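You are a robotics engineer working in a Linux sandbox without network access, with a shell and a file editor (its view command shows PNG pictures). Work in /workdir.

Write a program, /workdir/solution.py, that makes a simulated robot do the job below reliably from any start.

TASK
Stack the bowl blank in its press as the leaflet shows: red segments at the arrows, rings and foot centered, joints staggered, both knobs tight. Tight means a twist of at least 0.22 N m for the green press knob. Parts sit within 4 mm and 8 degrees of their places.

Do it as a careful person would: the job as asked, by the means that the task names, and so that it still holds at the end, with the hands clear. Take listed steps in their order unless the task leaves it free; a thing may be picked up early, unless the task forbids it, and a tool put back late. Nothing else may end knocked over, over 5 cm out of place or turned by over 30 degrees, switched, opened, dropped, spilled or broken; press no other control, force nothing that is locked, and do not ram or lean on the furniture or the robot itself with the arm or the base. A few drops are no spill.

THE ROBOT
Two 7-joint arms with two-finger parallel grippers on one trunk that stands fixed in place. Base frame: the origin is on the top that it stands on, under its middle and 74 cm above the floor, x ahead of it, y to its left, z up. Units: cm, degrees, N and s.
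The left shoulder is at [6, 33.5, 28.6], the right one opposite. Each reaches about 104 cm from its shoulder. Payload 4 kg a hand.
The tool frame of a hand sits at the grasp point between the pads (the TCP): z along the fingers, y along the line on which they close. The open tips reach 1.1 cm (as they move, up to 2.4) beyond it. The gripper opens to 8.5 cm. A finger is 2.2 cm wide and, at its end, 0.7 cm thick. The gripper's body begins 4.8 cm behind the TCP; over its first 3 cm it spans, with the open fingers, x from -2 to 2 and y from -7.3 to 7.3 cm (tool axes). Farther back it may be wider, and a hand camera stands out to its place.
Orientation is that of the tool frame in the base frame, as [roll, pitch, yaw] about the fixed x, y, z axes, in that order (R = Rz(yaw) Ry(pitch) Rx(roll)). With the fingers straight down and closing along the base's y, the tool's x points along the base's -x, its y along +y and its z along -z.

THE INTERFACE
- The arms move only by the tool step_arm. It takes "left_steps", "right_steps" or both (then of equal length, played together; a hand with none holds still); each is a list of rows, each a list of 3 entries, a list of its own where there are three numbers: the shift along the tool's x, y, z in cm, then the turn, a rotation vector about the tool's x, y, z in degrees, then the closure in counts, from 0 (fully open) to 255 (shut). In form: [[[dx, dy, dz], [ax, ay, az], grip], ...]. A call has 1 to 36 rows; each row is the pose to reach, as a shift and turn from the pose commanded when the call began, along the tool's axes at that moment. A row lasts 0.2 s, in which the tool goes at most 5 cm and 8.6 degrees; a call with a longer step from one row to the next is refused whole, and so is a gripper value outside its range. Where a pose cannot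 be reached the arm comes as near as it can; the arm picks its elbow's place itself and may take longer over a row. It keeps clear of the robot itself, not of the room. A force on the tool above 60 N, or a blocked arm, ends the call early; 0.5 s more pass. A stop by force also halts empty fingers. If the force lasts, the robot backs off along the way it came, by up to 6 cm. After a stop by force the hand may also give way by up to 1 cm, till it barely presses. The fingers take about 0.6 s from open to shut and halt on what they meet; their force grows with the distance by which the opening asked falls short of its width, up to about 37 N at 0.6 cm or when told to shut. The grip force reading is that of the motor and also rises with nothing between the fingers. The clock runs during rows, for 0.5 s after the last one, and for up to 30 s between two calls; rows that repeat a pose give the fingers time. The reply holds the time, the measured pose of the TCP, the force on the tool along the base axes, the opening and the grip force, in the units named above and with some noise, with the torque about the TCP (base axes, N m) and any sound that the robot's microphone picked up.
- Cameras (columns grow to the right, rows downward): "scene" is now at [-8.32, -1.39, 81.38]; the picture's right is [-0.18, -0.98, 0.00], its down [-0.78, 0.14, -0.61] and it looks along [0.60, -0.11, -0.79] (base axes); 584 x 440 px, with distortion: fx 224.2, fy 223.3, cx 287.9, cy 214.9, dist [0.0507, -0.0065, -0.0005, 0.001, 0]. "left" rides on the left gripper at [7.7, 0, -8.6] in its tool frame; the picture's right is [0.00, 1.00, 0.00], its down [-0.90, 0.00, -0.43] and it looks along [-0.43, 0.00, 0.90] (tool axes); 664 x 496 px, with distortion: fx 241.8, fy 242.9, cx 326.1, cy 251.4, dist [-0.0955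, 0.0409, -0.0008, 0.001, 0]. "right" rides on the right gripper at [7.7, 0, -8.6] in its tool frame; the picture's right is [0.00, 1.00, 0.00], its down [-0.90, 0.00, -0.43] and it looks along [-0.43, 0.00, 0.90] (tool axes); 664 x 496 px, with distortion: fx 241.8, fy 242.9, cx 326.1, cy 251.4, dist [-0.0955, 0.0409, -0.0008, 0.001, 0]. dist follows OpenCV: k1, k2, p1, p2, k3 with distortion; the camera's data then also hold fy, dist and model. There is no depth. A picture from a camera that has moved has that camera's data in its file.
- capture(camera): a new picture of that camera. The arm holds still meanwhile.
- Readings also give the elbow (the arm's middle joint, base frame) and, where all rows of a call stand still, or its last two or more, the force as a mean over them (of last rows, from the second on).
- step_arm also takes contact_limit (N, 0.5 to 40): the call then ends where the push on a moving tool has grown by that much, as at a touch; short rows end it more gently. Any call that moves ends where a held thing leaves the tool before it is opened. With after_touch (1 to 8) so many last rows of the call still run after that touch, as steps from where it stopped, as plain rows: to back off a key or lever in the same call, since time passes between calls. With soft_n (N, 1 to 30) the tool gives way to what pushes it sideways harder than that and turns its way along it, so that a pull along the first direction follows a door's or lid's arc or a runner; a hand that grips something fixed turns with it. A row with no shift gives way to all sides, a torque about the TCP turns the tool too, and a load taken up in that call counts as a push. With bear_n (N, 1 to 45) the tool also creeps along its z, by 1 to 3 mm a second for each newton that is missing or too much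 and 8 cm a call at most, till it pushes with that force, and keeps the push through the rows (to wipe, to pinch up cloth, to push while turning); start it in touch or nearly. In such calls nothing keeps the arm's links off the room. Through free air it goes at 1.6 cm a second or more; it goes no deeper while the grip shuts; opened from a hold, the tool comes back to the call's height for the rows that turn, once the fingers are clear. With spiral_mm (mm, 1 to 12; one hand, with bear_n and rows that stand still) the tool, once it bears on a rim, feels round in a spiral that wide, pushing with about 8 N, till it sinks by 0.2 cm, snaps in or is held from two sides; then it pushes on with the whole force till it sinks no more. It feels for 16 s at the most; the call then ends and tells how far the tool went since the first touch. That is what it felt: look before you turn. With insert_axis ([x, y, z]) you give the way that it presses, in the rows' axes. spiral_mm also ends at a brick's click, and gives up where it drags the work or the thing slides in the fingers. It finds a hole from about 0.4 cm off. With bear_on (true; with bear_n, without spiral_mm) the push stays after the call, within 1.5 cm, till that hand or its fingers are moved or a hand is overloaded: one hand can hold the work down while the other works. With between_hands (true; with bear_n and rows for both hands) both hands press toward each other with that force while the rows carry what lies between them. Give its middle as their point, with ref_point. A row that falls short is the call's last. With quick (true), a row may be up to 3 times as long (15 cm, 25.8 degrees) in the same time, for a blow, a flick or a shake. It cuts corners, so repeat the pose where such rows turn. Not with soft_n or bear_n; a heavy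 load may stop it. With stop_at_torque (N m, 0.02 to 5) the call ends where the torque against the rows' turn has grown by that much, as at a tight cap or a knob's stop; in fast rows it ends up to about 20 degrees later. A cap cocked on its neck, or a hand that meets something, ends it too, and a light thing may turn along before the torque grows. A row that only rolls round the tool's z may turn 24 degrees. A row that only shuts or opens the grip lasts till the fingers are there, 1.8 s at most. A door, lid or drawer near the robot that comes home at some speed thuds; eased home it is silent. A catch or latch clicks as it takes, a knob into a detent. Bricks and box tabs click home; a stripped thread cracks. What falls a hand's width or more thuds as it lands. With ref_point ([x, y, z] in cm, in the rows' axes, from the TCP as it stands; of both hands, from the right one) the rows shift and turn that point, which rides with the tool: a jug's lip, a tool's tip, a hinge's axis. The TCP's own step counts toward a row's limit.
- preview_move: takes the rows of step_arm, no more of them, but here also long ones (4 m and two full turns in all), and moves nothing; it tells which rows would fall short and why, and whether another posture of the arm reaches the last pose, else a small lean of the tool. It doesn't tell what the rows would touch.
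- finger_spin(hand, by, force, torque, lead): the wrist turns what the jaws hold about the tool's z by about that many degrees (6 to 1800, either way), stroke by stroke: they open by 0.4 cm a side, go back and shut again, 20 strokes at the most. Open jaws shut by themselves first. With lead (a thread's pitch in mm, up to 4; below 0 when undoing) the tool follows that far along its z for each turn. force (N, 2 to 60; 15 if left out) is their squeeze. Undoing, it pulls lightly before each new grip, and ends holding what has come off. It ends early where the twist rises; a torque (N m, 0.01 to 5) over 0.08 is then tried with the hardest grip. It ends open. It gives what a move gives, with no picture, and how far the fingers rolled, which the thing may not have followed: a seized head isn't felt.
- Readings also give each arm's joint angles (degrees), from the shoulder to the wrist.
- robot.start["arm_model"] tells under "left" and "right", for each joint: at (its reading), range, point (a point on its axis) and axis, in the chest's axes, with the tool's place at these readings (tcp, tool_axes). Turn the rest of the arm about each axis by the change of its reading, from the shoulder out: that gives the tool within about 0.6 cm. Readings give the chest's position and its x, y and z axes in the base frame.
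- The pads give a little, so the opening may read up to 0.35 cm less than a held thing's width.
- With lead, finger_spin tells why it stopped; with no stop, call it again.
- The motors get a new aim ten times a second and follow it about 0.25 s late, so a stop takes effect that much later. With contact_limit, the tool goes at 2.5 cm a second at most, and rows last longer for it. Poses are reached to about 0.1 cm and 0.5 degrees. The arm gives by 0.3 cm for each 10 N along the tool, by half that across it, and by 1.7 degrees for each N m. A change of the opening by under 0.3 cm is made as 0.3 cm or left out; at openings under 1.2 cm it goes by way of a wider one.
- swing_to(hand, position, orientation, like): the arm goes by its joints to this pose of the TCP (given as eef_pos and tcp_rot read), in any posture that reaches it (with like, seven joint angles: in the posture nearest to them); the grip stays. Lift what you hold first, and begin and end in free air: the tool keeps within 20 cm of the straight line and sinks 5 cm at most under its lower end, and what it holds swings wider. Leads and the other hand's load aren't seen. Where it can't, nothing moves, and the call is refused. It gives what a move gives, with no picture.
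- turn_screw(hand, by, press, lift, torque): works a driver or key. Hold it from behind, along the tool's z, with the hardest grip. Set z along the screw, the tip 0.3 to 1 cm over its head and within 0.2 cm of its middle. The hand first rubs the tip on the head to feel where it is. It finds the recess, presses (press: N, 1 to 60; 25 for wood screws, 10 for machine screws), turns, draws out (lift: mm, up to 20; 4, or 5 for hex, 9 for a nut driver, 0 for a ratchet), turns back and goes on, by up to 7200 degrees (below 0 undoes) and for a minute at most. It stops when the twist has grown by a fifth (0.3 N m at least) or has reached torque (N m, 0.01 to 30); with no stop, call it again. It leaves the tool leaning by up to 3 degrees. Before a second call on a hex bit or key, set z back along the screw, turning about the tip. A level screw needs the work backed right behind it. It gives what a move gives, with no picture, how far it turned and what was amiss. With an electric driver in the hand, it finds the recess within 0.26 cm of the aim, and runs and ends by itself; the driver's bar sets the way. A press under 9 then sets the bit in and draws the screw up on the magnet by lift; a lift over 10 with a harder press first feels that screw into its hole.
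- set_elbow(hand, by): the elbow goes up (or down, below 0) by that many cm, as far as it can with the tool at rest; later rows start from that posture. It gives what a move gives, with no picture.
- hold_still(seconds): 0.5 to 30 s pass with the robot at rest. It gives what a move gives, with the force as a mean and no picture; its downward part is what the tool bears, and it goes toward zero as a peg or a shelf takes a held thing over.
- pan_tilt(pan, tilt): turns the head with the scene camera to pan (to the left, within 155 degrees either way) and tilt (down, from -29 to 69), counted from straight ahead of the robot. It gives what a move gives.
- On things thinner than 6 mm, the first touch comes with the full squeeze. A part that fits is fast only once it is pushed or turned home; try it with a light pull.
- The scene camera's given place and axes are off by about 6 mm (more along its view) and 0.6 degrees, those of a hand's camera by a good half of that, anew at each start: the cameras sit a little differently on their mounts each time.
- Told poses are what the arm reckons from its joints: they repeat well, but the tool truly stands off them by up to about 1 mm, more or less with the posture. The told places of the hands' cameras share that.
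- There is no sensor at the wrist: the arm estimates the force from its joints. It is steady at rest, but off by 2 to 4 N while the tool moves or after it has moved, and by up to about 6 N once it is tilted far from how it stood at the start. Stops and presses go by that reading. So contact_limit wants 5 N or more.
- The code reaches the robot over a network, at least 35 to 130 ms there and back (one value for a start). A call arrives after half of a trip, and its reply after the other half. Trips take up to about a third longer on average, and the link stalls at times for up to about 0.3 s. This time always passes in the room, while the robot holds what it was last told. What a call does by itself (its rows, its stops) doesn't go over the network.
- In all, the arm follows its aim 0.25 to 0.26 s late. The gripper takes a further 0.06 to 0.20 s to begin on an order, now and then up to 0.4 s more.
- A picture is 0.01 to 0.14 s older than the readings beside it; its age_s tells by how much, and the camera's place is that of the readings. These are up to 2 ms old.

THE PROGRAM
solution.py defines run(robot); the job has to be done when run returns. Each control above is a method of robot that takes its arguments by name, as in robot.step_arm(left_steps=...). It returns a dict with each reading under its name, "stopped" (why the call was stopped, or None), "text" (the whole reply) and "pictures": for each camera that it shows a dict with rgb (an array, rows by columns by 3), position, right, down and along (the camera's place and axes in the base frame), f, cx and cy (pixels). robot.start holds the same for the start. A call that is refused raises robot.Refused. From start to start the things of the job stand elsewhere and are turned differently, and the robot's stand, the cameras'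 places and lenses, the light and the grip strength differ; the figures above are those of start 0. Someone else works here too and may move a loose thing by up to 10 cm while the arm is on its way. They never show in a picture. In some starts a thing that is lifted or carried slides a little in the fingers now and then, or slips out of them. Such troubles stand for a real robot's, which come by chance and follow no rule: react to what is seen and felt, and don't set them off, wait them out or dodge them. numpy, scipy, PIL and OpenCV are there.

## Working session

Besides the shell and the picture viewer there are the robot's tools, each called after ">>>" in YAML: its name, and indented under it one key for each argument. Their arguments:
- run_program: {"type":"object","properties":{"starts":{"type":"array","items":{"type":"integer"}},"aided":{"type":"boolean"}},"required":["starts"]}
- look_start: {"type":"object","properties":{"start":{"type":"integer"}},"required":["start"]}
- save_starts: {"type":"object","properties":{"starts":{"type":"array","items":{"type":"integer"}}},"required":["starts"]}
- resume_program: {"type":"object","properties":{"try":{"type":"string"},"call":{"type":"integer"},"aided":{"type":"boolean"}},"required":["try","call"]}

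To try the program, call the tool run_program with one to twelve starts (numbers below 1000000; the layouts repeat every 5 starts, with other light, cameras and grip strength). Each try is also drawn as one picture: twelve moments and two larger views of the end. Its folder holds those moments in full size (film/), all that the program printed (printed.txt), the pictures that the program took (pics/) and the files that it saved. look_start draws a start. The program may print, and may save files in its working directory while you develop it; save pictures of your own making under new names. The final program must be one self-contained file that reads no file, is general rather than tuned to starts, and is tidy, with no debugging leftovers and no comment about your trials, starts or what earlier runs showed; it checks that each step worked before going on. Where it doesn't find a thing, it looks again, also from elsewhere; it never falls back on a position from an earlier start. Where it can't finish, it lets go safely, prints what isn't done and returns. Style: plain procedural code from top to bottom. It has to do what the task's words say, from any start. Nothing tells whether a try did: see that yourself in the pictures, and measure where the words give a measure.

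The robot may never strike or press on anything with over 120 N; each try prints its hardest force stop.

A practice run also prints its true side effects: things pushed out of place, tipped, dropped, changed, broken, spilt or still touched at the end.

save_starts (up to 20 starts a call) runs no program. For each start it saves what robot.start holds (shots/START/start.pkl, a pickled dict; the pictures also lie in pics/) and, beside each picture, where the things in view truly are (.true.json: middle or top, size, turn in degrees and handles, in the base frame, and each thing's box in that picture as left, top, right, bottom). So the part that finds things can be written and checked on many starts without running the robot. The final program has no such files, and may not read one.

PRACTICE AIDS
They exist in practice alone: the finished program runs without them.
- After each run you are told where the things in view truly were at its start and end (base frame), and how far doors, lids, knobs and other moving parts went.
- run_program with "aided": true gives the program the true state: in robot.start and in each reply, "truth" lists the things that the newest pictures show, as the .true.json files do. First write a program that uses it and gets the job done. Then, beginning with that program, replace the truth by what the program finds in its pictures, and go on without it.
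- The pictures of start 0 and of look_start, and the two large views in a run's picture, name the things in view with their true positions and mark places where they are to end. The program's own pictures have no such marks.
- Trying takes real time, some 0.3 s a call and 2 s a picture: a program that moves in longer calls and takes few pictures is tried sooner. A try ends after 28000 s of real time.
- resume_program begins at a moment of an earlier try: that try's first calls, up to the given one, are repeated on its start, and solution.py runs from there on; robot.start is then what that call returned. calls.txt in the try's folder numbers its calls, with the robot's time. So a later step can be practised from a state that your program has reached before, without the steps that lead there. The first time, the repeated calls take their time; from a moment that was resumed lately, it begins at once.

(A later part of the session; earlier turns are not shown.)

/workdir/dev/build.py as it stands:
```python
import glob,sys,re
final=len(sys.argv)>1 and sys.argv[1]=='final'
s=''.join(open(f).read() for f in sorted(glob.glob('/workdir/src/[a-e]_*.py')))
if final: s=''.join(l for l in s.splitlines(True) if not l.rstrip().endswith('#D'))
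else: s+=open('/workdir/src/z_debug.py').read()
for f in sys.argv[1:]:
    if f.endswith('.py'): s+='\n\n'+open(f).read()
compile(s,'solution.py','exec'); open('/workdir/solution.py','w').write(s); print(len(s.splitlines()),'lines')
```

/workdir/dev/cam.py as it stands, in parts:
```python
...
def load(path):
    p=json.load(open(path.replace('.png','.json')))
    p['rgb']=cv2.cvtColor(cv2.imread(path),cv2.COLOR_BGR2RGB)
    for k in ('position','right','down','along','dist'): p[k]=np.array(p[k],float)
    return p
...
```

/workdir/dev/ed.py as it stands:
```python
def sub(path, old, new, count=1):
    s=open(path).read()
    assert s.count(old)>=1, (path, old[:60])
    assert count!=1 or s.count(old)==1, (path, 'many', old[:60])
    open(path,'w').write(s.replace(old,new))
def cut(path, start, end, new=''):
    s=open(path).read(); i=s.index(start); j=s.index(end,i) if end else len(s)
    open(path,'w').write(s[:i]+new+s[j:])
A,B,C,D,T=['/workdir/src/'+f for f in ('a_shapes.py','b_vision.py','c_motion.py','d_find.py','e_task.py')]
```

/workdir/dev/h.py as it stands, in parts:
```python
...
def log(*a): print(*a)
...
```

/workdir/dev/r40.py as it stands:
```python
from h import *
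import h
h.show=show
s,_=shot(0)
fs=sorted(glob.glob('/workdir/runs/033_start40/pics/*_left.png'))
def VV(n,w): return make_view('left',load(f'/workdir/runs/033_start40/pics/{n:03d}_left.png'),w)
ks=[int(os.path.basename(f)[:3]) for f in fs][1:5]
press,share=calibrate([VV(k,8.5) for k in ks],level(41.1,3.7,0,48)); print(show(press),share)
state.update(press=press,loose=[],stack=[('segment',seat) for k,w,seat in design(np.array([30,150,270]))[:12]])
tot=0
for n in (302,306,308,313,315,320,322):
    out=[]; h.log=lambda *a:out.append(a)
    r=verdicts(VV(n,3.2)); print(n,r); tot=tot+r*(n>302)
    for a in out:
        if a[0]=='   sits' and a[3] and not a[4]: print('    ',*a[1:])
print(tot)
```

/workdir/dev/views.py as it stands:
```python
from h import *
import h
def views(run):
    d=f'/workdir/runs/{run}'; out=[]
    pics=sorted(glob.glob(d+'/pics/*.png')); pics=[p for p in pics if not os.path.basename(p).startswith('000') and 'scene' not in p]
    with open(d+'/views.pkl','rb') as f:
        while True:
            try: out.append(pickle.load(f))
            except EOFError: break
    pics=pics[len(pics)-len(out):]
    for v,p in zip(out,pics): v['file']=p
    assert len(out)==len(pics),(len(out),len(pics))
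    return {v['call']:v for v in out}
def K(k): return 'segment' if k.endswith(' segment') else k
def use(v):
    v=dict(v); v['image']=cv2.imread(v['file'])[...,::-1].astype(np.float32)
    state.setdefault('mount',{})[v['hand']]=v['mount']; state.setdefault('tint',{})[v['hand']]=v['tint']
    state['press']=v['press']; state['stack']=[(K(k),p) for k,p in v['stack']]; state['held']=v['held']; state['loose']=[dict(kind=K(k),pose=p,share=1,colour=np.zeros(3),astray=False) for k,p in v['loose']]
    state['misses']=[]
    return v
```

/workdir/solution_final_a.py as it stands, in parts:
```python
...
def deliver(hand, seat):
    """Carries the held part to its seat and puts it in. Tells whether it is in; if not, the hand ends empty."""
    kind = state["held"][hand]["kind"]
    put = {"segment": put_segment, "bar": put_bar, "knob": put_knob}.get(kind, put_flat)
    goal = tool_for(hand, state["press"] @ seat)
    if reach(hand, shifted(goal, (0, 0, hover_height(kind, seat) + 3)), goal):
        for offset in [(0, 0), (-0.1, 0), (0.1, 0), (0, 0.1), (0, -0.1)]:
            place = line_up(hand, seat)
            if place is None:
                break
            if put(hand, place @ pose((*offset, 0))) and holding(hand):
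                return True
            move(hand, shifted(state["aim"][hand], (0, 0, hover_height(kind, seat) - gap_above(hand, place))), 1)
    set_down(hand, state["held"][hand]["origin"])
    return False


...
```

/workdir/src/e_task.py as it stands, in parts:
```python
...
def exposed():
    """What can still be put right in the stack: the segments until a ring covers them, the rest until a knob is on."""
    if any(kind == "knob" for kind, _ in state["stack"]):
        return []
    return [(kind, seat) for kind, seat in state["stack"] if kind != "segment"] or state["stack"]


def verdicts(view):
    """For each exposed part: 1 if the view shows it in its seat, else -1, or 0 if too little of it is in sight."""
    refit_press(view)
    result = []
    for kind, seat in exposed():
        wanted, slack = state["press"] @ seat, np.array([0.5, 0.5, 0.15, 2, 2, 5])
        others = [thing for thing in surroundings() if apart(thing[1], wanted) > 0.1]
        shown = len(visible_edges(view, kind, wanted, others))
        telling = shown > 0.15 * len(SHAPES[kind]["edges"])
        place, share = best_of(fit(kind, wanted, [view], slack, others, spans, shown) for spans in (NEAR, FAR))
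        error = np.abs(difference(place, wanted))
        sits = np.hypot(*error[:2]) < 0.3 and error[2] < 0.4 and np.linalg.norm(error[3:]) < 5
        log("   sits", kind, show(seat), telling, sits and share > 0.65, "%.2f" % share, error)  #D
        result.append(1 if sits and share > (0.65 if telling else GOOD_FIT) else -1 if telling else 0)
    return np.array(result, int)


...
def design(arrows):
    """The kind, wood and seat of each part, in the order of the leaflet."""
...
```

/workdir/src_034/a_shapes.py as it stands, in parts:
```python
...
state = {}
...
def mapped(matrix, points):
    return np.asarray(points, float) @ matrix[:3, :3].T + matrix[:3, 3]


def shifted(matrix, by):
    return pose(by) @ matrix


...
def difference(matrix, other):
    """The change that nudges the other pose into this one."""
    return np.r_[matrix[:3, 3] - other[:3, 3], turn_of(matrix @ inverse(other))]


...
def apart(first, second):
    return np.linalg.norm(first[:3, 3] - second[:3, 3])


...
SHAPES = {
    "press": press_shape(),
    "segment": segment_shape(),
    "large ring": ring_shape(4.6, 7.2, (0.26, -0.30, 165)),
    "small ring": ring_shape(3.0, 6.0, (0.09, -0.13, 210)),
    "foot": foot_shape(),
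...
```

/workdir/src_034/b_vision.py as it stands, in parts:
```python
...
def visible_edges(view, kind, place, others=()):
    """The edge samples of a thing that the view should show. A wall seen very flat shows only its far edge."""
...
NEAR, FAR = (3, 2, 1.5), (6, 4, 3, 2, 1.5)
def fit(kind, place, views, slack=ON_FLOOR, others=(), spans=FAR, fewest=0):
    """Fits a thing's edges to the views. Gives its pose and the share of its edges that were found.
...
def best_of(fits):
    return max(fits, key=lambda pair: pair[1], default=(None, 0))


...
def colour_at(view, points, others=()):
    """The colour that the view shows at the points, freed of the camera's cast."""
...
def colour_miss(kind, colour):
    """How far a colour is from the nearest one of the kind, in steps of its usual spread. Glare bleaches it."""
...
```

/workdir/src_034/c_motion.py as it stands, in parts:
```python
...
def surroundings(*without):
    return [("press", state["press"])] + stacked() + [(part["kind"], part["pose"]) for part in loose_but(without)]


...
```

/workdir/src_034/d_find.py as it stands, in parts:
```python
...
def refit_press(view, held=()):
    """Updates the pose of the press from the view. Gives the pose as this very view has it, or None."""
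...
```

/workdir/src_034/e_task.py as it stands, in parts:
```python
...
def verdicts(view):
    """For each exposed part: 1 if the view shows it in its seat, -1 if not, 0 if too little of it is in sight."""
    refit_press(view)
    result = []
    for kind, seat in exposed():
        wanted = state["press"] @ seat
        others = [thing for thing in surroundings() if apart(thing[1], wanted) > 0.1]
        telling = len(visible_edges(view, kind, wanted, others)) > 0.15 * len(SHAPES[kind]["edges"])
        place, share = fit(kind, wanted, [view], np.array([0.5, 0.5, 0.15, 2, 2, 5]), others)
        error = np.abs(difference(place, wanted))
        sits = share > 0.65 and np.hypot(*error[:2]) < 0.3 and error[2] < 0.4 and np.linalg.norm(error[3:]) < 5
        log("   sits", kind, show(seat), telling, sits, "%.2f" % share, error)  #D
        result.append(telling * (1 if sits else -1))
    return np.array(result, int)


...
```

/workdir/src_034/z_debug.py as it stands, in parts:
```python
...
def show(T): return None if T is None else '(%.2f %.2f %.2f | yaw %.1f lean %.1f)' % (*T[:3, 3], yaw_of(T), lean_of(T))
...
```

```bash
cd /workdir/dev && cat > vd3.py <<'EOF'
from views import *
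import re,h,collections
h.show=show; h.log=lambda *a:None
rng=np.random.default_rng(0); R=[]
def probe(view,kind,seat,tag,key):
    wanted, slack = state["press"] @ seat, np.array([0.5, 0.5, 0.15, 2, 2, 5])
    others = [thing for thing in surroundings() if apart(thing[1], wanted) > 0.1]
    shown = len(visible_edges(view, kind, wanted, others)); row=dict(tag=tag,key=key,kind=kind,shown=shown/len(SHAPES[kind]['edges']),n=len(state['stack']))
    for name,sp in (('near',NEAR),('far',FAR)):
        p,s=fit(kind,wanted,[view],slack,others,sp); e=np.abs(difference(p,wanted)); row[name]=(s,np.hypot(*e[:2]),e[2],np.linalg.norm(e[3:]))
    pts=mapped(wanted,SHAPES[kind]['face']); c=colour_at(view,pts,others); row['miss']=float(colour_miss(kind,c))
    R.append(row)
for run in sys.argv[2:]:
    vs=views(run); L=open(f'../runs/{run}/log.txt').read()
    calls=sorted({int(m[1]) for m in re.finditer(r'\[(\d+) \d+s\]    sits',L)})
    calls=sorted(set(calls)|{c-2 for c in calls if c-2 in vs and not vs[c-2]['held'] and len(vs[c-2]['stack'])==len(vs[c]['stack'])})
    for c in calls:
        v=use(vs[c]); D=design(np.array([30,150,270]))
        if f'[{c} ' in L and re.search(rf'\[{c} \d+s\] (placed|NOTE in doubt)',L) and len(state['stack'])==len(vs[max(k for k in vs if k<c)]['stack'])-1: print('?')
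        if not state['stack'] or exposed()[-1][0]!='segment': continue
        refit_press(v); st=list(state['stack'])
        for i,(k,s) in enumerate(st): probe(v,k,s,'true',(run,c,i))
        for k,w,seat in D[:12]:
            if all(apart(seat,s)>1 for _,s in st): probe(v,k,seat,'missing',(run,c))
        for i in rng.choice(len(st),min(3,len(st)),replace=False):
            k,s=st[i]; a=rng.uniform(0,6.28); s=shifted(s,(0.5*np.cos(a),0.5*np.sin(a),0)); state['stack']=st[:i]+[(k,s)]+st[i+1:]; probe(v,k,s,'off',(run,c))
pickle.dump(R,open(sys.argv[1],'wb'))
EOF
(timeout 570 python3 vd3.py /tmp/r1.pkl 031_start30 031_start32 035_start40 031_start33 > /tmp/o1 2>&1 & timeout 570 python3 vd3.py /tmp/r2.pkl 031_start31 031_start34 035_start46 023_start4 > /tmp/o2 2>&1; wait; tail -3 /tmp/o1 /tmp/o2)
cat > vd4.py <<'EOF'
import pickle,collections,numpy as np
R=pickle.load(open('/tmp/r1.pkl','rb'))+pickle.load(open('/tmp/r2.pkl','rb'))
def ok(f,t): return f[0]>t and f[1]<0.3 and f[2]<0.4 and f[3]<5
def old(r): return (r['shown']>.15)*(1 if ok(r['far'],.65) else -1)
def mk(tn,tf,tq,miss=99):
    def f(r):
        col=not r['miss']>miss
        if ok(r['near'],tn if r['shown']>.15 else tq) and col: return 1
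        return (r['shown']>.15)*(1 if ok(r['far'],tf) and col else -1)
    return f
for name,f in [('old',old)]+[(str(a),mk(*a)) for a in [(.65,.65,.85),(.85,.65,.85),(.85,.65,9),(.85,.85,.85),(.9,.75,.9),(.85,.65,.85,5),(.8,.8,.85,5),(.85,.65,.85,3)]]:
    print(name,{t:[sum(f(r)==x for r in R if r['tag']==t) for x in (1,0,-1)] for t in ('true','missing','off')})
for t in ('true','missing'): print(t,np.nanpercentile([r['miss'] for r in R if r['tag']==t],[5,25,50,75,95,99]).round(1))
EOF
python3 vd4.py
```

```text
old {'true': [572, 239, 5], 'missing': [130, 128, 222], 'off': [36, 59, 208]}
(0.65, 0.65, 0.85) {'true': [649, 167, 0], 'missing': [153, 116, 211], 'off': [77, 59, 167]}
(0.85, 0.65, 0.85) {'true': [648, 167, 1], 'missing': [142, 116, 222], 'off': [45, 59, 199]}
(0.85, 0.65, 9) {'true': [576, 239, 1], 'missing': [130, 128, 222], 'off': [45, 59, 199]}
(0.85, 0.85, 0.85) {'true': [638, 167, 11], 'missing': [54, 116, 310], 'off': [23, 59, 221]}
(0.9, 0.75, 0.9) {'true': [642, 168, 6], 'missing': [87, 116, 277], 'off': [28, 59, 216]}
(0.85, 0.65, 0.85, 5) {'true': [648, 167, 1], 'missing': [142, 116, 222], 'off': [45, 59, 199]}
(0.8, 0.8, 0.85, 5) {'true': [647, 167, 2], 'missing': [77, 116, 287], 'off': [32, 59, 212]}
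(0.85, 0.65, 0.85, 3) {'true': [648, 167, 1], 'missing': [141, 116, 223], 'off': [45, 59, 199]}
true [0.3 0.5 0.8 1.1 1.9 2.3]
missing [0.8 1.6 1.9 2.2 2.8 3.1]tail: option used in invalid context -- 3
```

```bash
cd /workdir && grep -h "   sits" runs/02[4-9]*/log.txt runs/03*/log.txt | grep -v "sits segment" | grep ") True" | sed -E 's/.*sits ([a-z ]+) \(.*\) True (True|False) ([0-9.]+).*/\1 \2 \3/' | sort | awk '{k=$1; s=$NF; n[k]++; if(s<0.85) low[k]=low[k]" "s} END{for(k in n) print k,n[k],low[k]}'
```

```text
small 54 
foot 50 
large 84  0.75
bar 24 
```

```bash
cd /workdir && PYTHONPATH=dev python3 - <<'EOF'
from ed import *
cut(T, '        shown = len(visible_edges(view, kind, wanted', '    return np.array(result, int)', '''        telling = len(visible_edges(view, kind, wanted, others)) > 0.15 * len(SHAPES[kind]["edges"])
        place, share = best_of(fit(kind, wanted, [view], slack, others, spans) for spans in (NEAR, FAR))
        error = np.abs(difference(place, wanted))
        sits = share > 0.8 and np.hypot(*error[:2]) < 0.3 and error[2] < 0.4 and np.linalg.norm(error[3:]) < 5
        log("   sits", kind, show(seat), telling, sits, "%.2f" % share, error)  #D
        result.append(1 if sits else -1 if telling else 0)
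''')
EOF
cd dev && cat >> vd4.py <<'EOF'
def new(r):
    f=max(r['near'],r['far'],key=lambda f:f[0]); return 1 if ok(f,.8) else -1 if r['shown']>.15 else 0
print('NEW',{t:[sum(new(r)==x for r in R if r['tag']==t) for x in (1,0,-1)] for t in ('true','missing','off')})
for r in R:
    if r['tag']=='true' and new(r)<0: print(r['key'],np.round(r['near'],2),np.round(r['far'],2))
EOF
python3 vd4.py | tail -4; python3 r40.py; cd ..; grep -n -A22 "NOTE put failed segment" runs/035_start46/log.txt | cut -c1-200 | head -5; n=$(grep -n "NOTE put failed segment" runs/035_start46/log.txt | cut -d: -f1); sed -n "$((n-12)),$((n))p" runs/035_start46/log.txt | cut -c1-220; sed -n "$((n+1)),$((n+12))p" runs/035_start46/log.txt | cut -c1-220
```

```text
missing [0.8 1.6 1.9 2.2 2.8 3.1]
NEW {'true': [658, 156, 2], 'missing': [78, 114, 288], 'off': [21, 59, 223]}
('035_start40', 121, 0) [0.79 0.2  0.01 0.72] [0.8  0.21 0.01 0.6 ]
('035_start46', 257, 0) [0.72 0.12 0.1  0.8 ] [0.67 0.45 0.01 0.64]
(41.22 3.72 -0.02 | yaw 47.9 lean 0.0) 0.9861660079051383
302 [ 1  1  1 -1  1  0  1  1  0  1  1  0]
     segment (0.00 6.60 2.10 | yaw 90.0 lean 0.0) True False 0.77 [0.05 0.05 0.01 0.18 0.63 0.25]
306 [0 0 1 1 1 1 1 1 1 0 1 1]
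308 [1 1 1 0 1 1 1 1 1 1 1 1]
313 [1 0 0 1 1 1 1 1 1 1 0 1]
315 [1 1 1 1 0 1 1 1 1 1 1 1]
320 [0 1 0 1 1 1 1 1 1 1 1 0]
322 [ 1  1  1 -1  1  0  1  1  1  1  1  1]
     segment (0.00 6.60 2.10 | yaw 90.0 lean 0.0) True False 0.78 [0.02 0.04 0.02 0.01 0.06 0.82]
[4 4 4 3 5 5 6 6 6 5 5 5]
353:[173 376s] NOTE put failed segment (0, 0)
354-[174 377s]   move r [45.21  8.7   8.21] h-48 err [ 0.03  0.    0.07  0.05 -0.06  0.06] F [ 0.  -1.   1.4] w 2.4 j [  74.   60.   18.   65.   22.   72. -120.] el 49.19  
355-[175 377s] look right 2.4
356-[175 377s] held segment (45.80 7.94 4.94 | yaw 41.6 lean 0.1) 1.00 change [-0.01  0.    0.  ] [-0.   -0.    0.02]
357-[175 377s] press (40.82 3.54 -0.03 | yaw 41.7 lean 0.1) 0.97
[167 369s] look right 2.4
[167 369s] held segment (45.71 7.93 7.91 | yaw 41.6 lean 0.0) 1.00 change [-0.06  0.    0.  ] [-0.   -0.02 -0.02]
[167 369s] press (40.81 3.57 -0.02 | yaw 41.8 lean 0.1) 0.96
[168 370s]   move r [45.14  8.71  8.23] h-48 err [ 0.01 -0.04 -0.01 -0.11  0.11 -0.25] F [-2.6 -2.3  2.5] w 2.4 j [  74.   60.   18.   65.   22.   72. -120.] el 49.21  
[169 370s] look right 2.4
[169 370s] held segment (45.72 7.91 4.88 | yaw 41.7 lean 0.0) 1.00 change [-0.02  0.    0.  ] [-0.01 -0.01  0.07]
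[169 370s] press (40.81 3.53 -0.03 | yaw 41.7 lean 0.1) 0.98
[170 371s]   move r [45.43  8.91  8.01] h-48 err [ 0.08 -0.07  0.04  0.04  0.02 -0.06] F [-1.  -1.7  3.4] w 2.4 j [  73.   61.   18.   64.   22.   73. -120.] el 48.91  
[171 373s]   move r [45.43  8.91  6.31] h-48 err [ 0.07 -0.   -0.02  0.04  0.02 -0.06] F [-1.7 -0.9  2.6] w 2.4 j [  73.   62.   18.   64.   22.   71. -121.] el 47.92 {'contact_limit': 7} 
[172 374s]   move r [45.17  8.68  6.31] h-48 err [ 0.04 -0.04 -0.03  0.04  0.02 -0.06] F [-2.1  0.7  0.8] w 2.4 j [  74.   62.   18.   66.   22.   71. -122.] el 48.2  
[173 376s]   move r [45.17  8.68  5.29] h-48 err [ 0.04  0.02  0.63 -0.01  0.07 -0.12] F [-0.1 -0.1  2.2] w 2.4 j [  74.   62.   18.   66.   22.   70. -122.] el 47.89 {'contact_limit': 7} stopped in row 6 (right hand): t
[173 376s] lowered: gap 0.51
[173 376s] NOTE put failed segment (0, 0)
[174 377s]   move r [45.21  8.7   8.21] h-48 err [ 0.03  0.    0.07  0.05 -0.06  0.06] F [ 0.  -1.   1.4] w 2.4 j [  74.   60.   18.   65.   22.   72. -120.] el 49.19  
[175 377s] look right 2.4
[175 377s] held segment (45.80 7.94 4.94 | yaw 41.6 lean 0.1) 1.00 change [-0.01  0.    0.  ] [-0.   -0.    0.02]
[175 377s] press (40.82 3.54 -0.03 | yaw 41.7 lean 0.1) 0.97
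[176 378s]   move r [45.38  8.85  8.  ] h-48 err [-0.03 -0.07  0.01  0.06 -0.03 -0.01] F [-2.3 -0.4  1. ] w 2.4 j [  73.   61.   18.   65.   22.   72. -120.] el 48.99  
[177 380s]   move r [45.38  8.85  6.3 ] h-48 err [-0.03 -0.01  0.02  0.06 -0.03 -0.01] F [-0.7 -1.   1.9] w 2.4 j [  74.   62.   18.   65.   22.   71. -121.] el 48.01 {'contact_limit': 7} 
[178 380s]   move r [45.12  8.62  6.3 ] h-48 err [-0.    0.04 -0.    0.06 -0.03 -0.01] F [-0.9 -1.3  4.5] w 2.4 j [  74.   62.   18.   66.   22.   71. -121.] el 48.2  
[179 382s]   move r [45.12  8.62  5.28] h-48 err [-0.    0.    0.17  0.06 -0.03 -0.01] F [-2.3 -2.8  5. ] w 2.4 j [  74.   63.   18.   66.   22.   70. -122.] el 47.72 {'contact_limit': 7} 
[179 382s] lowered: gap 0.05
[180 383s]   move r [45.12  8.62  5.28] h-48 err [-0.02  0.01  0.03  0.06 -0.03 -0.01] F [ 0.2 -0.9  2.6] w 3.26 j [  74.   63.   18.   66.   22.   70. -122.] el 47.6  
[181 385s]   move r [45.13  8.62 10.28] h-48 err [-0.02 -0.06  0.06  0.11 -0.09 -0.05] F [ 1.4 -2.1  0.3] w 3.26 j [  74.   58.   19.   65.   22.   74. -119.] el 50.51  
[182 385s] look right 3.3
```

```bash
cd /workdir && PYTHONPATH=dev python3 - <<'EOF'
from ed import *
sub(T, '(0, 0.1), (0, -0.1)]:', '(0, 0.1), (0, -0.1), (-0.2, 0), (0.2, 0)]:')
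EOF
python3 dev/build.py final && python3 dev/lint.py && diff solution_final_a.py solution.py; cp solution.py solution_final_b.py; md5sum solution.py
```

```text
1868 lines
unused top: ['run']
1868 lines; over 120: 0 max 120
1703c1703
<         for offset in [(0, 0), (-0.1, 0), (0.1, 0), (0, 0.1), (0, -0.1)]:
---
>         for offset in [(0, 0), (-0.1, 0), (0.1, 0), (0, 0.1), (0, -0.1), (-0.2, 0), (0.2, 0)]:
1722c1722
<     """For each exposed part: 1 if the view shows it in its seat, -1 if not, 0 if too little of it is in sight."""
---
>     """For each exposed part: 1 if the view shows it in its seat, else -1, or 0 if too little of it is in sight."""
1726c1726
<         wanted = state["press"] @ seat
---
>         wanted, slack = state["press"] @ seat, np.array([0.5, 0.5, 0.15, 2, 2, 5])
1729c1729
<         place, share = fit(kind, wanted, [view], np.array([0.5, 0.5, 0.15, 2, 2, 5]), others)
---
>         place, share = best_of(fit(kind, wanted, [view], slack, others, spans) for spans in (NEAR, FAR))
1731,1732c1731,1732
<         sits = share > 0.65 and np.hypot(*error[:2]) < 0.3 and error[2] < 0.4 and np.linalg.norm(error[3:]) < 5
<         result.append(telling * (1 if sits else -1))
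---
>         sits = share > 0.8 and np.hypot(*error[:2]) < 0.3 and error[2] < 0.4 and np.linalg.norm(error[3:]) < 5
>         result.append(1 if sits else -1 if telling else 0)
1b08b5e6c0074b6f20c710bb53ea91d2  solution.py
```

>>> run_program:
  starts: [47,48,49,50,51]

```text
start 47: the program ran to its end; ended at 1296 s after 684 calls; force stops 0; side effects: none; picture: runs/036_start47/film.png
truly, at the start (base frame, cm): bowl press middle [43.6, 1.6, 7.1], turned 43.0 degrees; red segment middle [23.7, -26.7, 2.0], turned 134.0 degrees; pale segment middle [23.4, -36.1, 2.0], turned -44.0 degrees; dark segment middle [19.1, -22.0, 2.0], turned 138.0 degrees; pale segment middle [37.9, -22.3, 2.0], turned 137.0 degrees; red segment middle [28.8, -12.7, 2.0], turned 135.0 degrees; pale segment middle [28.5, -22.1, 2.0], turned -48.0 degrees; dark segment middle [28.2, -31.5, 2.0], turned 130.0 degrees; pale segment middle [14.3, -26.6, 2.0], turned -50.0 degrees; red segment middle [33.1, -26.9, 2.0], turned -48.0 degrees; pale segment middle [23.9, -17.3, 2.0], turned -46.0 degrees; dark segment middle [33.4, -17.5, 2.0], turned 137.0 degrees; pale segment middle [18.8, -31.4, 2.0], turned -42.0 degrees; large glued ring middle [66.5, 18.0, 1.8], turned 38.0 degrees; small glued ring middle [56.5, 30.6, 1.8], turned 48.0 degrees; bowl foot middle [21.2, -7.8, 2.3], turned 44.0 degrees
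truly, at the end (base frame, cm): bowl press middle [43.5, 1.6, 7.1], turned 43.0 degrees; red segment middle [37.1, 0.1, 3.2], turned -167.0 degrees; dark segment middle [49.9, 3.2, 3.2], turned 13.0 degrees; pale segment middle [38.7, -2.9, 3.2], turned -137.0 degrees; red segment middle [45.4, 7.9, 3.2], turned 73.0 degrees; pale segment middle [37.2, 3.5, 3.2], turned 163.0 degrees; dark segment middle [39.0, 6.5, 3.2], turned 133.0 degrees; pale segment middle [41.9, 8.1, 3.2], turned 103.0 degrees; red segment middle [48.1, -3.2, 3.2], turned -47.0 degrees; pale segment middle [44.9, -4.8, 3.2], turned -77.0 degrees; dark segment middle [41.6, -4.7, 3.2], turned -107.0 degrees; pale segment middle [49.8, -0.2, 3.2], turned -17.0 degrees; large glued ring middle [43.5, 1.6, 5.2], turned 28.0 degrees; small glued ring middle [43.5, 1.6, 7.0], turned 43.0 degrees; bowl foot middle [43.5, 1.6, 9.3], turned 25.0 degrees; press bar middle [43.5, 1.6, 11.8], turned -137.0 degrees
The blank is stacked and both knobs are tight.

start 48: the program ran to its end; ended at 2591 s after 1194 calls; force stops 0; side effects: none; picture: runs/036_start48/film.png
truly, at the start (base frame, cm): bowl press middle [42.7, 3.2, 7.1], turned 40.0 degrees; red segment middle [23.1, -25.6, 2.0], turned 135.0 degrees; pale segment middle [23.0, -35.0, 2.0], turned -42.0 degrees; dark segment middle [18.4, -20.9, 2.0], turned 139.0 degrees; pale segment middle [37.2, -20.8, 2.0], turned 138.0 degrees; red segment middle [27.9, -11.5, 2.0], turned 136.0 degrees; pale segment middle [27.8, -20.9, 2.0], turned -47.0 degrees; dark segment middle [27.7, -30.3, 2.0], turned 131.0 degrees; pale segment middle [13.6, -25.7, 2.0], turned -49.0 degrees; red segment middle [32.5,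 -25.5, 2.0], turned -47.0 degrees; pale segment middle [23.1, -16.2, 2.0], turned -44.0 degrees; dark segment middle [32.5, -16.1, 2.0], turned 138.0 degrees; pale segment middle [18.3, -30.3, 2.0], turned -41.0 degrees; large glued ring middle [67.2, 15.2, 1.8], turned 38.0 degrees; small glued ring middle [57.2, 27.8, 1.8], turned 48.0 degrees; bowl foot middle [20.2, -6.7, 2.3], turned 45.0 degrees
truly, at the end (base frame, cm): bowl press middle [42.6, 3.4, 7.1], turned 41.0 degrees; red segment middle [36.1, 2.2, 3.2], turned -169.0 degrees; dark segment middle [49.2, 4.6, 3.2], turned 11.0 degrees; pale segment middle [37.7, -0.8, 3.2], turned -139.0 degrees; red segment middle [44.9, 9.6, 3.2], turned 70.0 degrees; pale segment middle [36.5, 5.6, 3.2], turned 161.0 degrees; dark segment middle [38.4, 8.4, 3.2], turned 130.0 degrees; pale segment middle [41.5, 9.9, 3.2], turned 100.0 degrees; red segment middle [47.0, -1.6, 3.2], turned -49.0 degrees; pale segment middle [48.9, 1.3, 3.2], turned -19.0 degrees; dark segment middle [40.4, -2.8, 3.2], turned -110.0 degrees; pale segment middle [43.9, -3.1, 3.2], turned -80.0 degrees; large glued ring middle [42.6, 3.4, 5.2], turned 56.0 degrees; small glued ring middle [42.6, 3.4, 7.0], turned 40.0 degrees; bowl foot middle [42.7, 3.4, 9.3], turned 58.0 degrees; press bar middle [42.7, 3.5, 11.8], turned 41.0 degrees
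The blank is stacked and both knobs are tight.

start 49: the program ran to its end; ended at 1142 s after 619 calls; force stops 0; side effects: none; picture: runs/036_start49/film.png
truly, at the start (base frame, cm): bowl press middle [42.7, 3.6, 7.1], turned 43.0 degrees; red segment middle [23.1, -25.6, 2.0], turned 135.0 degrees; pale segment middle [23.0, -35.0, 2.0], turned -42.0 degrees; dark segment middle [18.4, -20.9, 2.0], turned 139.0 degrees; pale segment middle [37.2, -20.8, 2.0], turned 138.0 degrees; red segment middle [27.9, -11.4, 2.0], turned 136.0 degrees; pale segment middle [27.8, -20.9, 2.0], turned -47.0 degrees; dark segment middle [27.7, -30.3, 2.0], turned 131.0 degrees; pale segment middle [13.7, -25.7, 2.0], turned -49.0 degrees; red segment middle [32.5, -25.5, 2.0], turned -47.0 degrees; pale segment middle [23.1, -16.2, 2.0], turned -44.0 degrees; dark segment middle [32.5, -16.1, 2.0], turned 138.0 degrees; pale segment middle [18.3, -30.3, 2.0], turned -41.0 degrees; large glued ring middle [66.8, 14.3, 1.8], turned 45.0 degrees; small glued ring middle [55.4, 25.7, 1.8], turned 55.0 degrees; bowl foot middle [20.2, -6.7, 2.3], turned 45.0 degrees
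truly, at the end (base frame, cm): bowl press middle [42.8, 3.7, 7.1], turned 40.0 degrees; red segment middle [36.3, 2.6, 3.2], turned -170.0 degrees; pale segment middle [48.0, 8.0, 3.2], turned 40.0 degrees; dark segment middle [49.3, 4.8, 3.2], turned 10.0 degrees; pale segment middle [37.7, -0.5, 3.2], turned -140.0 degrees; red segment middle [45.1, 9.8, 3.2], turned 70.0 degrees; pale segment middle [44.0, -2.8, 3.2], turned -80.0 degrees; dark segment middle [38.6, 8.8, 3.2], turned 130.0 degrees; pale segment middle [41.7, 10.2, 3.2], turned 100.0 degrees; red segment middle [47.0, -1.4, 3.2], turned -50.0 degrees; pale segment middle [36.6, 6.0, 3.2], turned 160.0 degrees; dark segment middle [40.6, -2.5, 3.2], turned -110.0 degrees; pale segment middle [49.0, 1.4, 3.2], turned -20.0 degrees; large glued ring middle [42.8, 3.7, 5.2], turned -5.0 degrees; small glued ring middle [42.8, 3.7, 7.0], turned 39.0 degrees; bowl foot middle [42.8, 3.7, 9.3], turned 35.0 degrees
The blank is stacked and both knobs are tight.

start 50: the program ran to its end; ended at 1232 s after 656 calls; force stops 0; side effects: none; picture: runs/036_start50/film.png
truly, at the start (base frame, cm): bowl press middle [41.1, 3.7, 7.1], turned 48.0 degrees; red segment middle [23.1, -25.6, 2.0], turned 135.0 degrees; pale segment middle [23.0, -35.0, 2.0], turned -42.0 degrees; dark segment middle [18.4, -20.9, 2.0], turned 139.0 degrees; pale segment middle [37.2, -20.8, 2.0], turned 138.0 degrees; red segment middle [27.9, -11.5, 2.0], turned 136.0 degrees; pale segment middle [27.8, -20.9, 2.0], turned -47.0 degrees; dark segment middle [27.7, -30.3, 2.0], turned 131.0 degrees; pale segment middle [13.6, -25.7, 2.0], turned -49.0 degrees; red segment middle [32.5, -25.5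, 2.0], turned -47.0 degrees; pale segment middle [23.1, -16.2, 2.0], turned -44.0 degrees; dark segment middle [32.5, -16.1, 2.0], turned 138.0 degrees; pale segment middle [18.3, -30.3, 2.0], turned -41.0 degrees; large glued ring middle [67.0, 13.2, 1.8], turned 42.0 degrees; small glued ring middle [56.3, 25.3, 1.8], turned 52.0 degrees; bowl foot middle [20.2, -6.7, 2.3], turned 45.0 degrees
truly, at the end (base frame, cm): bowl press middle [41.1, 3.7, 7.1], turned 47.0 degrees; red segment middle [34.9, 1.7, 3.2], turned -163.0 degrees; pale segment middle [36.7, -1.2, 3.2], turned -133.0 degrees; dark segment middle [47.4, 5.6, 3.2], turned 17.0 degrees; red segment middle [42.6, 10.1, 3.2], turned 77.0 degrees; pale segment middle [43.2, -2.6, 3.2], turned -73.0 degrees; dark segment middle [36.4, 8.1, 3.2], turned 137.0 degrees; pale segment middle [39.2, 10.0, 3.2], turned 107.0 degrees; red segment middle [46.1, -0.7, 3.2], turned -43.0 degrees; pale segment middle [34.7, 5.1, 3.2], turned 168.0 degrees; dark segment middle [39.7, -2.8, 3.2], turned -103.0 degrees; pale segment middle [47.7, 2.2, 3.2], turned -13.0 degrees; large glued ring middle [41.1, 3.6, 5.2], turned 2.0 degrees; small glued ring middle [41.2, 3.7, 7.0], turned 47.0 degrees; bowl foot middle [41.1, 3.6, 9.3], turned 31.0 degrees; press bar middle [41.1, 3.7, 11.8], turned -133.0 degrees
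The blank is stacked and both knobs are tight.

start 51: the program ran to its end; ended at 1192 s after 626 calls; force stops 0; side effects: none; picture: runs/036_start51/film.png
truly, at the start (base frame, cm): bowl press middle [40.8, 3.5, 7.1], turned 42.0 degrees; red segment middle [23.0, -25.6, 2.0], turned 135.0 degrees; pale segment middle [22.9, -35.0, 2.0], turned -42.0 degrees; dark segment middle [18.3, -20.9, 2.0], turned 139.0 degrees; pale segment middle [37.1, -20.8, 2.0], turned 138.0 degrees; red segment middle [27.8, -11.4, 2.0], turned 136.0 degrees; pale segment middle [27.7, -20.8, 2.0], turned -47.0 degrees; dark segment middle [27.6, -30.2, 2.0], turned 131.0 degrees; pale segment middle [13.6, -25.6, 2.0], turned -49.0 degrees; red segment middle [32.4, -25.5, 2.0], turned -47.0 degrees; pale segment middle [23.0, -16.2, 2.0], turned -44.0 degrees; dark segment middle [32.5, -16.1, 2.0], turned 138.0 degrees; pale segment middle [18.2, -30.3, 2.0], turned -41.0 degrees; large glued ring middle [67.8, 14.5, 1.8], turned 47.0 degrees; small glued ring middle [56.2, 25.6, 1.8], turned 57.0 degrees; bowl foot middle [20.1, -6.7, 2.3], turned 45.0 degrees
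truly, at the end (base frame, cm): bowl press middle [40.7, 3.8, 7.1], turned 39.0 degrees; red segment middle [34.3, 2.8, 3.2], turned -170.0 degrees; dark segment middle [47.2, 4.9, 3.2], turned 9.0 degrees; pale segment middle [35.6, -0.3, 3.2], turned -141.0 degrees; pale segment middle [34.5, 6.2, 3.2], turned 160.0 degrees; dark segment middle [36.5, 9.0, 3.2], turned 129.0 degrees; red segment middle [44.9, -1.3, 3.2], turned -50.0 degrees; pale segment middle [41.8, -2.7, 3.2], turned -81.0 degrees; dark segment middle [38.4, -2.3, 3.2], turned -111.0 degrees; pale segment middle [46.9, 1.4, 3.2], turned -21.0 degrees; large glued ring middle [40.8, 3.9, 5.2], turned -6.0 degrees; small glued ring middle [40.7, 3.8, 7.0], turned 39.0 degrees; bowl foot middle [40.6, 3.9, 9.3], turned 28.0 degrees; press bar middle [40.8, 3.9, 11.8], turned 40.0 degrees; green press knob middle [31.9, -3.5, 14.4], turned 85.0 degrees; green press knob middle [49.6, 11.2, 14.4], turned -71.0 degrees
The blank is stacked and both knobs are tight.
```

```bash
cd /workdir; md5sum solution.py solution_final_b.py; ls runs | tail -8; cat dev/seq.py; cat dev/epi.py
```

```text
1b08b5e6c0074b6f20c710bb53ea91d2  solution.py
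1b08b5e6c0074b6f20c710bb53ea91d2  solution_final_b.py
034_start46
035_start40
035_start46
036_start47
036_start48
036_start49
036_start50
036_start51
import sys,glob,json,numpy as np,os
PRESS={0:(41.1,3.7),1:(40.8,3.5),2:(43.6,1.6),3:(42.7,3.2),4:(42.7,3.6)}
for d in sys.argv[1:]:
    n=int(d.split('start')[1]); c=np.array(PRESS[n%5]); out=[]
    for f in sorted(glob.glob(d+'/pics/*.json'),key=lambda f:int(os.path.basename(f).split('_')[0]))[3:]:
        j=json.load(open(f)); R=np.array([j['right'],j['down'],j['along']]).T
        cam=np.array([[0,1,0],[-.9,0,-.43],[-.43,0,.9]]).T
        tcp=np.array(j['position'])-R@np.linalg.inv(cam)@np.array([7.7,0,-8.6])
        r=np.linalg.norm(tcp[:2]-c); k=int(os.path.basename(f).split('_')[0])
        out.append((k,'s' if tcp[2]>19.5 and not 10.5<r<12.5 else 'h' if r<12.8 else 'P'))
    s=''.join(x for _,x in out); print(d[-7:],s)
    print('     odd:',[out[i][0] for i in range(len(s)-1) if s[i]=='P' and s[i+1]!='h'])
import sys,glob,os,cv2,numpy as np
rows=[]
for spec in sys.argv[1:]:
    d,k,step,*c=spec.split(':'); d=glob.glob(f'/workdir/runs/03[34]_start{d}')[0]; n=int(c[0]) if c else 5
    fs=sorted(glob.glob(d+'/pics/*.png'),key=lambda f:int(os.path.basename(f).split('_')[0]))
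    fs=[f for f in fs if int(os.path.basename(f).split('_')[0])>=int(k)][::int(step)][:n]
    ims=[]
    for f in fs:
        im=cv2.resize(cv2.imread(f),(398,298),interpolation=cv2.INTER_AREA); cv2.putText(im,d[-2:]+' '+os.path.basename(f)[:5],(4,16),0,0.55,(0,255,255),2); ims.append(im)
    rows.append(np.hstack(ims+[np.zeros_like(ims[0])]*(n-len(ims))))
cv2.imwrite('/workdir/v/a.png',np.vstack(rows))
```

```bash
cd /workdir; sed -i 's/03\[34\]_start/03[6-9]_start/' dev/epi.py; python3 dev/seq.py runs/036_*; ls runs/036_start48; cat runs/036_start48/printed.txt; wc -l runs/036_start48/calls.txt; head -20 runs/036_start48/calls.txt
```

```text
start47 ssssssssssPhhhPhhhPhhhPhhhPshssssssssssssshsssshssssssssPhhhPhhhssssssPhhhssssssPhhhPhhhPhhhPhhhPhhhPhhhPhhhPhhhPshhPhhhhhPhhhhhhhhh
     odd: [129, 483]
start48 ssssssssssssPhhhPhhhPssPhhhPhhhPhhhssssssPhhhPhhhPhhhPhhhPhhhssssssssssssssssssssssssssssssssssssssssssssssssssssssssssssshsshssssssssssssssssssshssssssssssssssPssssssssssssssssssssssPssssssssssssssssssssssPssssssssssssssssssssssPssssssssPhhhPhhhPhhhhPhhhPhhhPhhhssssssPshhssssssPhhhhhhhhPhhhhhhhhhhh
     odd: [92, 596, 669, 732, 799, 965]
start49 ssssssssssPssssPhhhPhhhPssPhhhPhhhPhhhssssssPhhhPhhhPhhhPhhhPhhhssssssPhhhPhhhPhhhPhhhPhhhPshhPhhhhhhPhhhhhhhhhh
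     odd: [46, 107, 411]
start50 ssssssssssPhhhPhhhPssssPhhhhPhhhPhhhssssssPhhhPhhhPhhhPhhhPhhhPhhhPhhhPhhhPhhhPhhhssssssssPshhPhhhhhPhhhhhhhhhhh
     odd: [91, 417]
start51 ssssssssssPhhhPhhhPhhhPhhhPhhhssssssPhhhPhhhssssssPhhhPhhhPhhhPhhhPhhhPhhhPhhhPhhhPshhPhhhhhPhhhhhhhhhhhhhh
     odd: [381]
calls.txt
film
film.png
pics
printed.txt
solution.py
The blank is stacked and both knobs are tight.
1194 runs/036_start48/calls.txt
1 8.7 s step_arm
2 10.9 s step_arm
3 11.0 s capture
4 14.5 s step_arm
5 14.6 s capture
6 18.2 s step_arm
7 18.3 s capture
8 21.9 s step_arm
9 23.5 s set_elbow
10 23.6 s capture
11 29.9 s step_arm
12 35.6 s step_arm
13 35.7 s capture
14 39.9 s step_arm
15 40.0 s capture
16 43.6 s step_arm
17 43.7 s capture
18 46.6 s step_arm
19 48.0 s set_elbow
20 49.4 s step_arm
```

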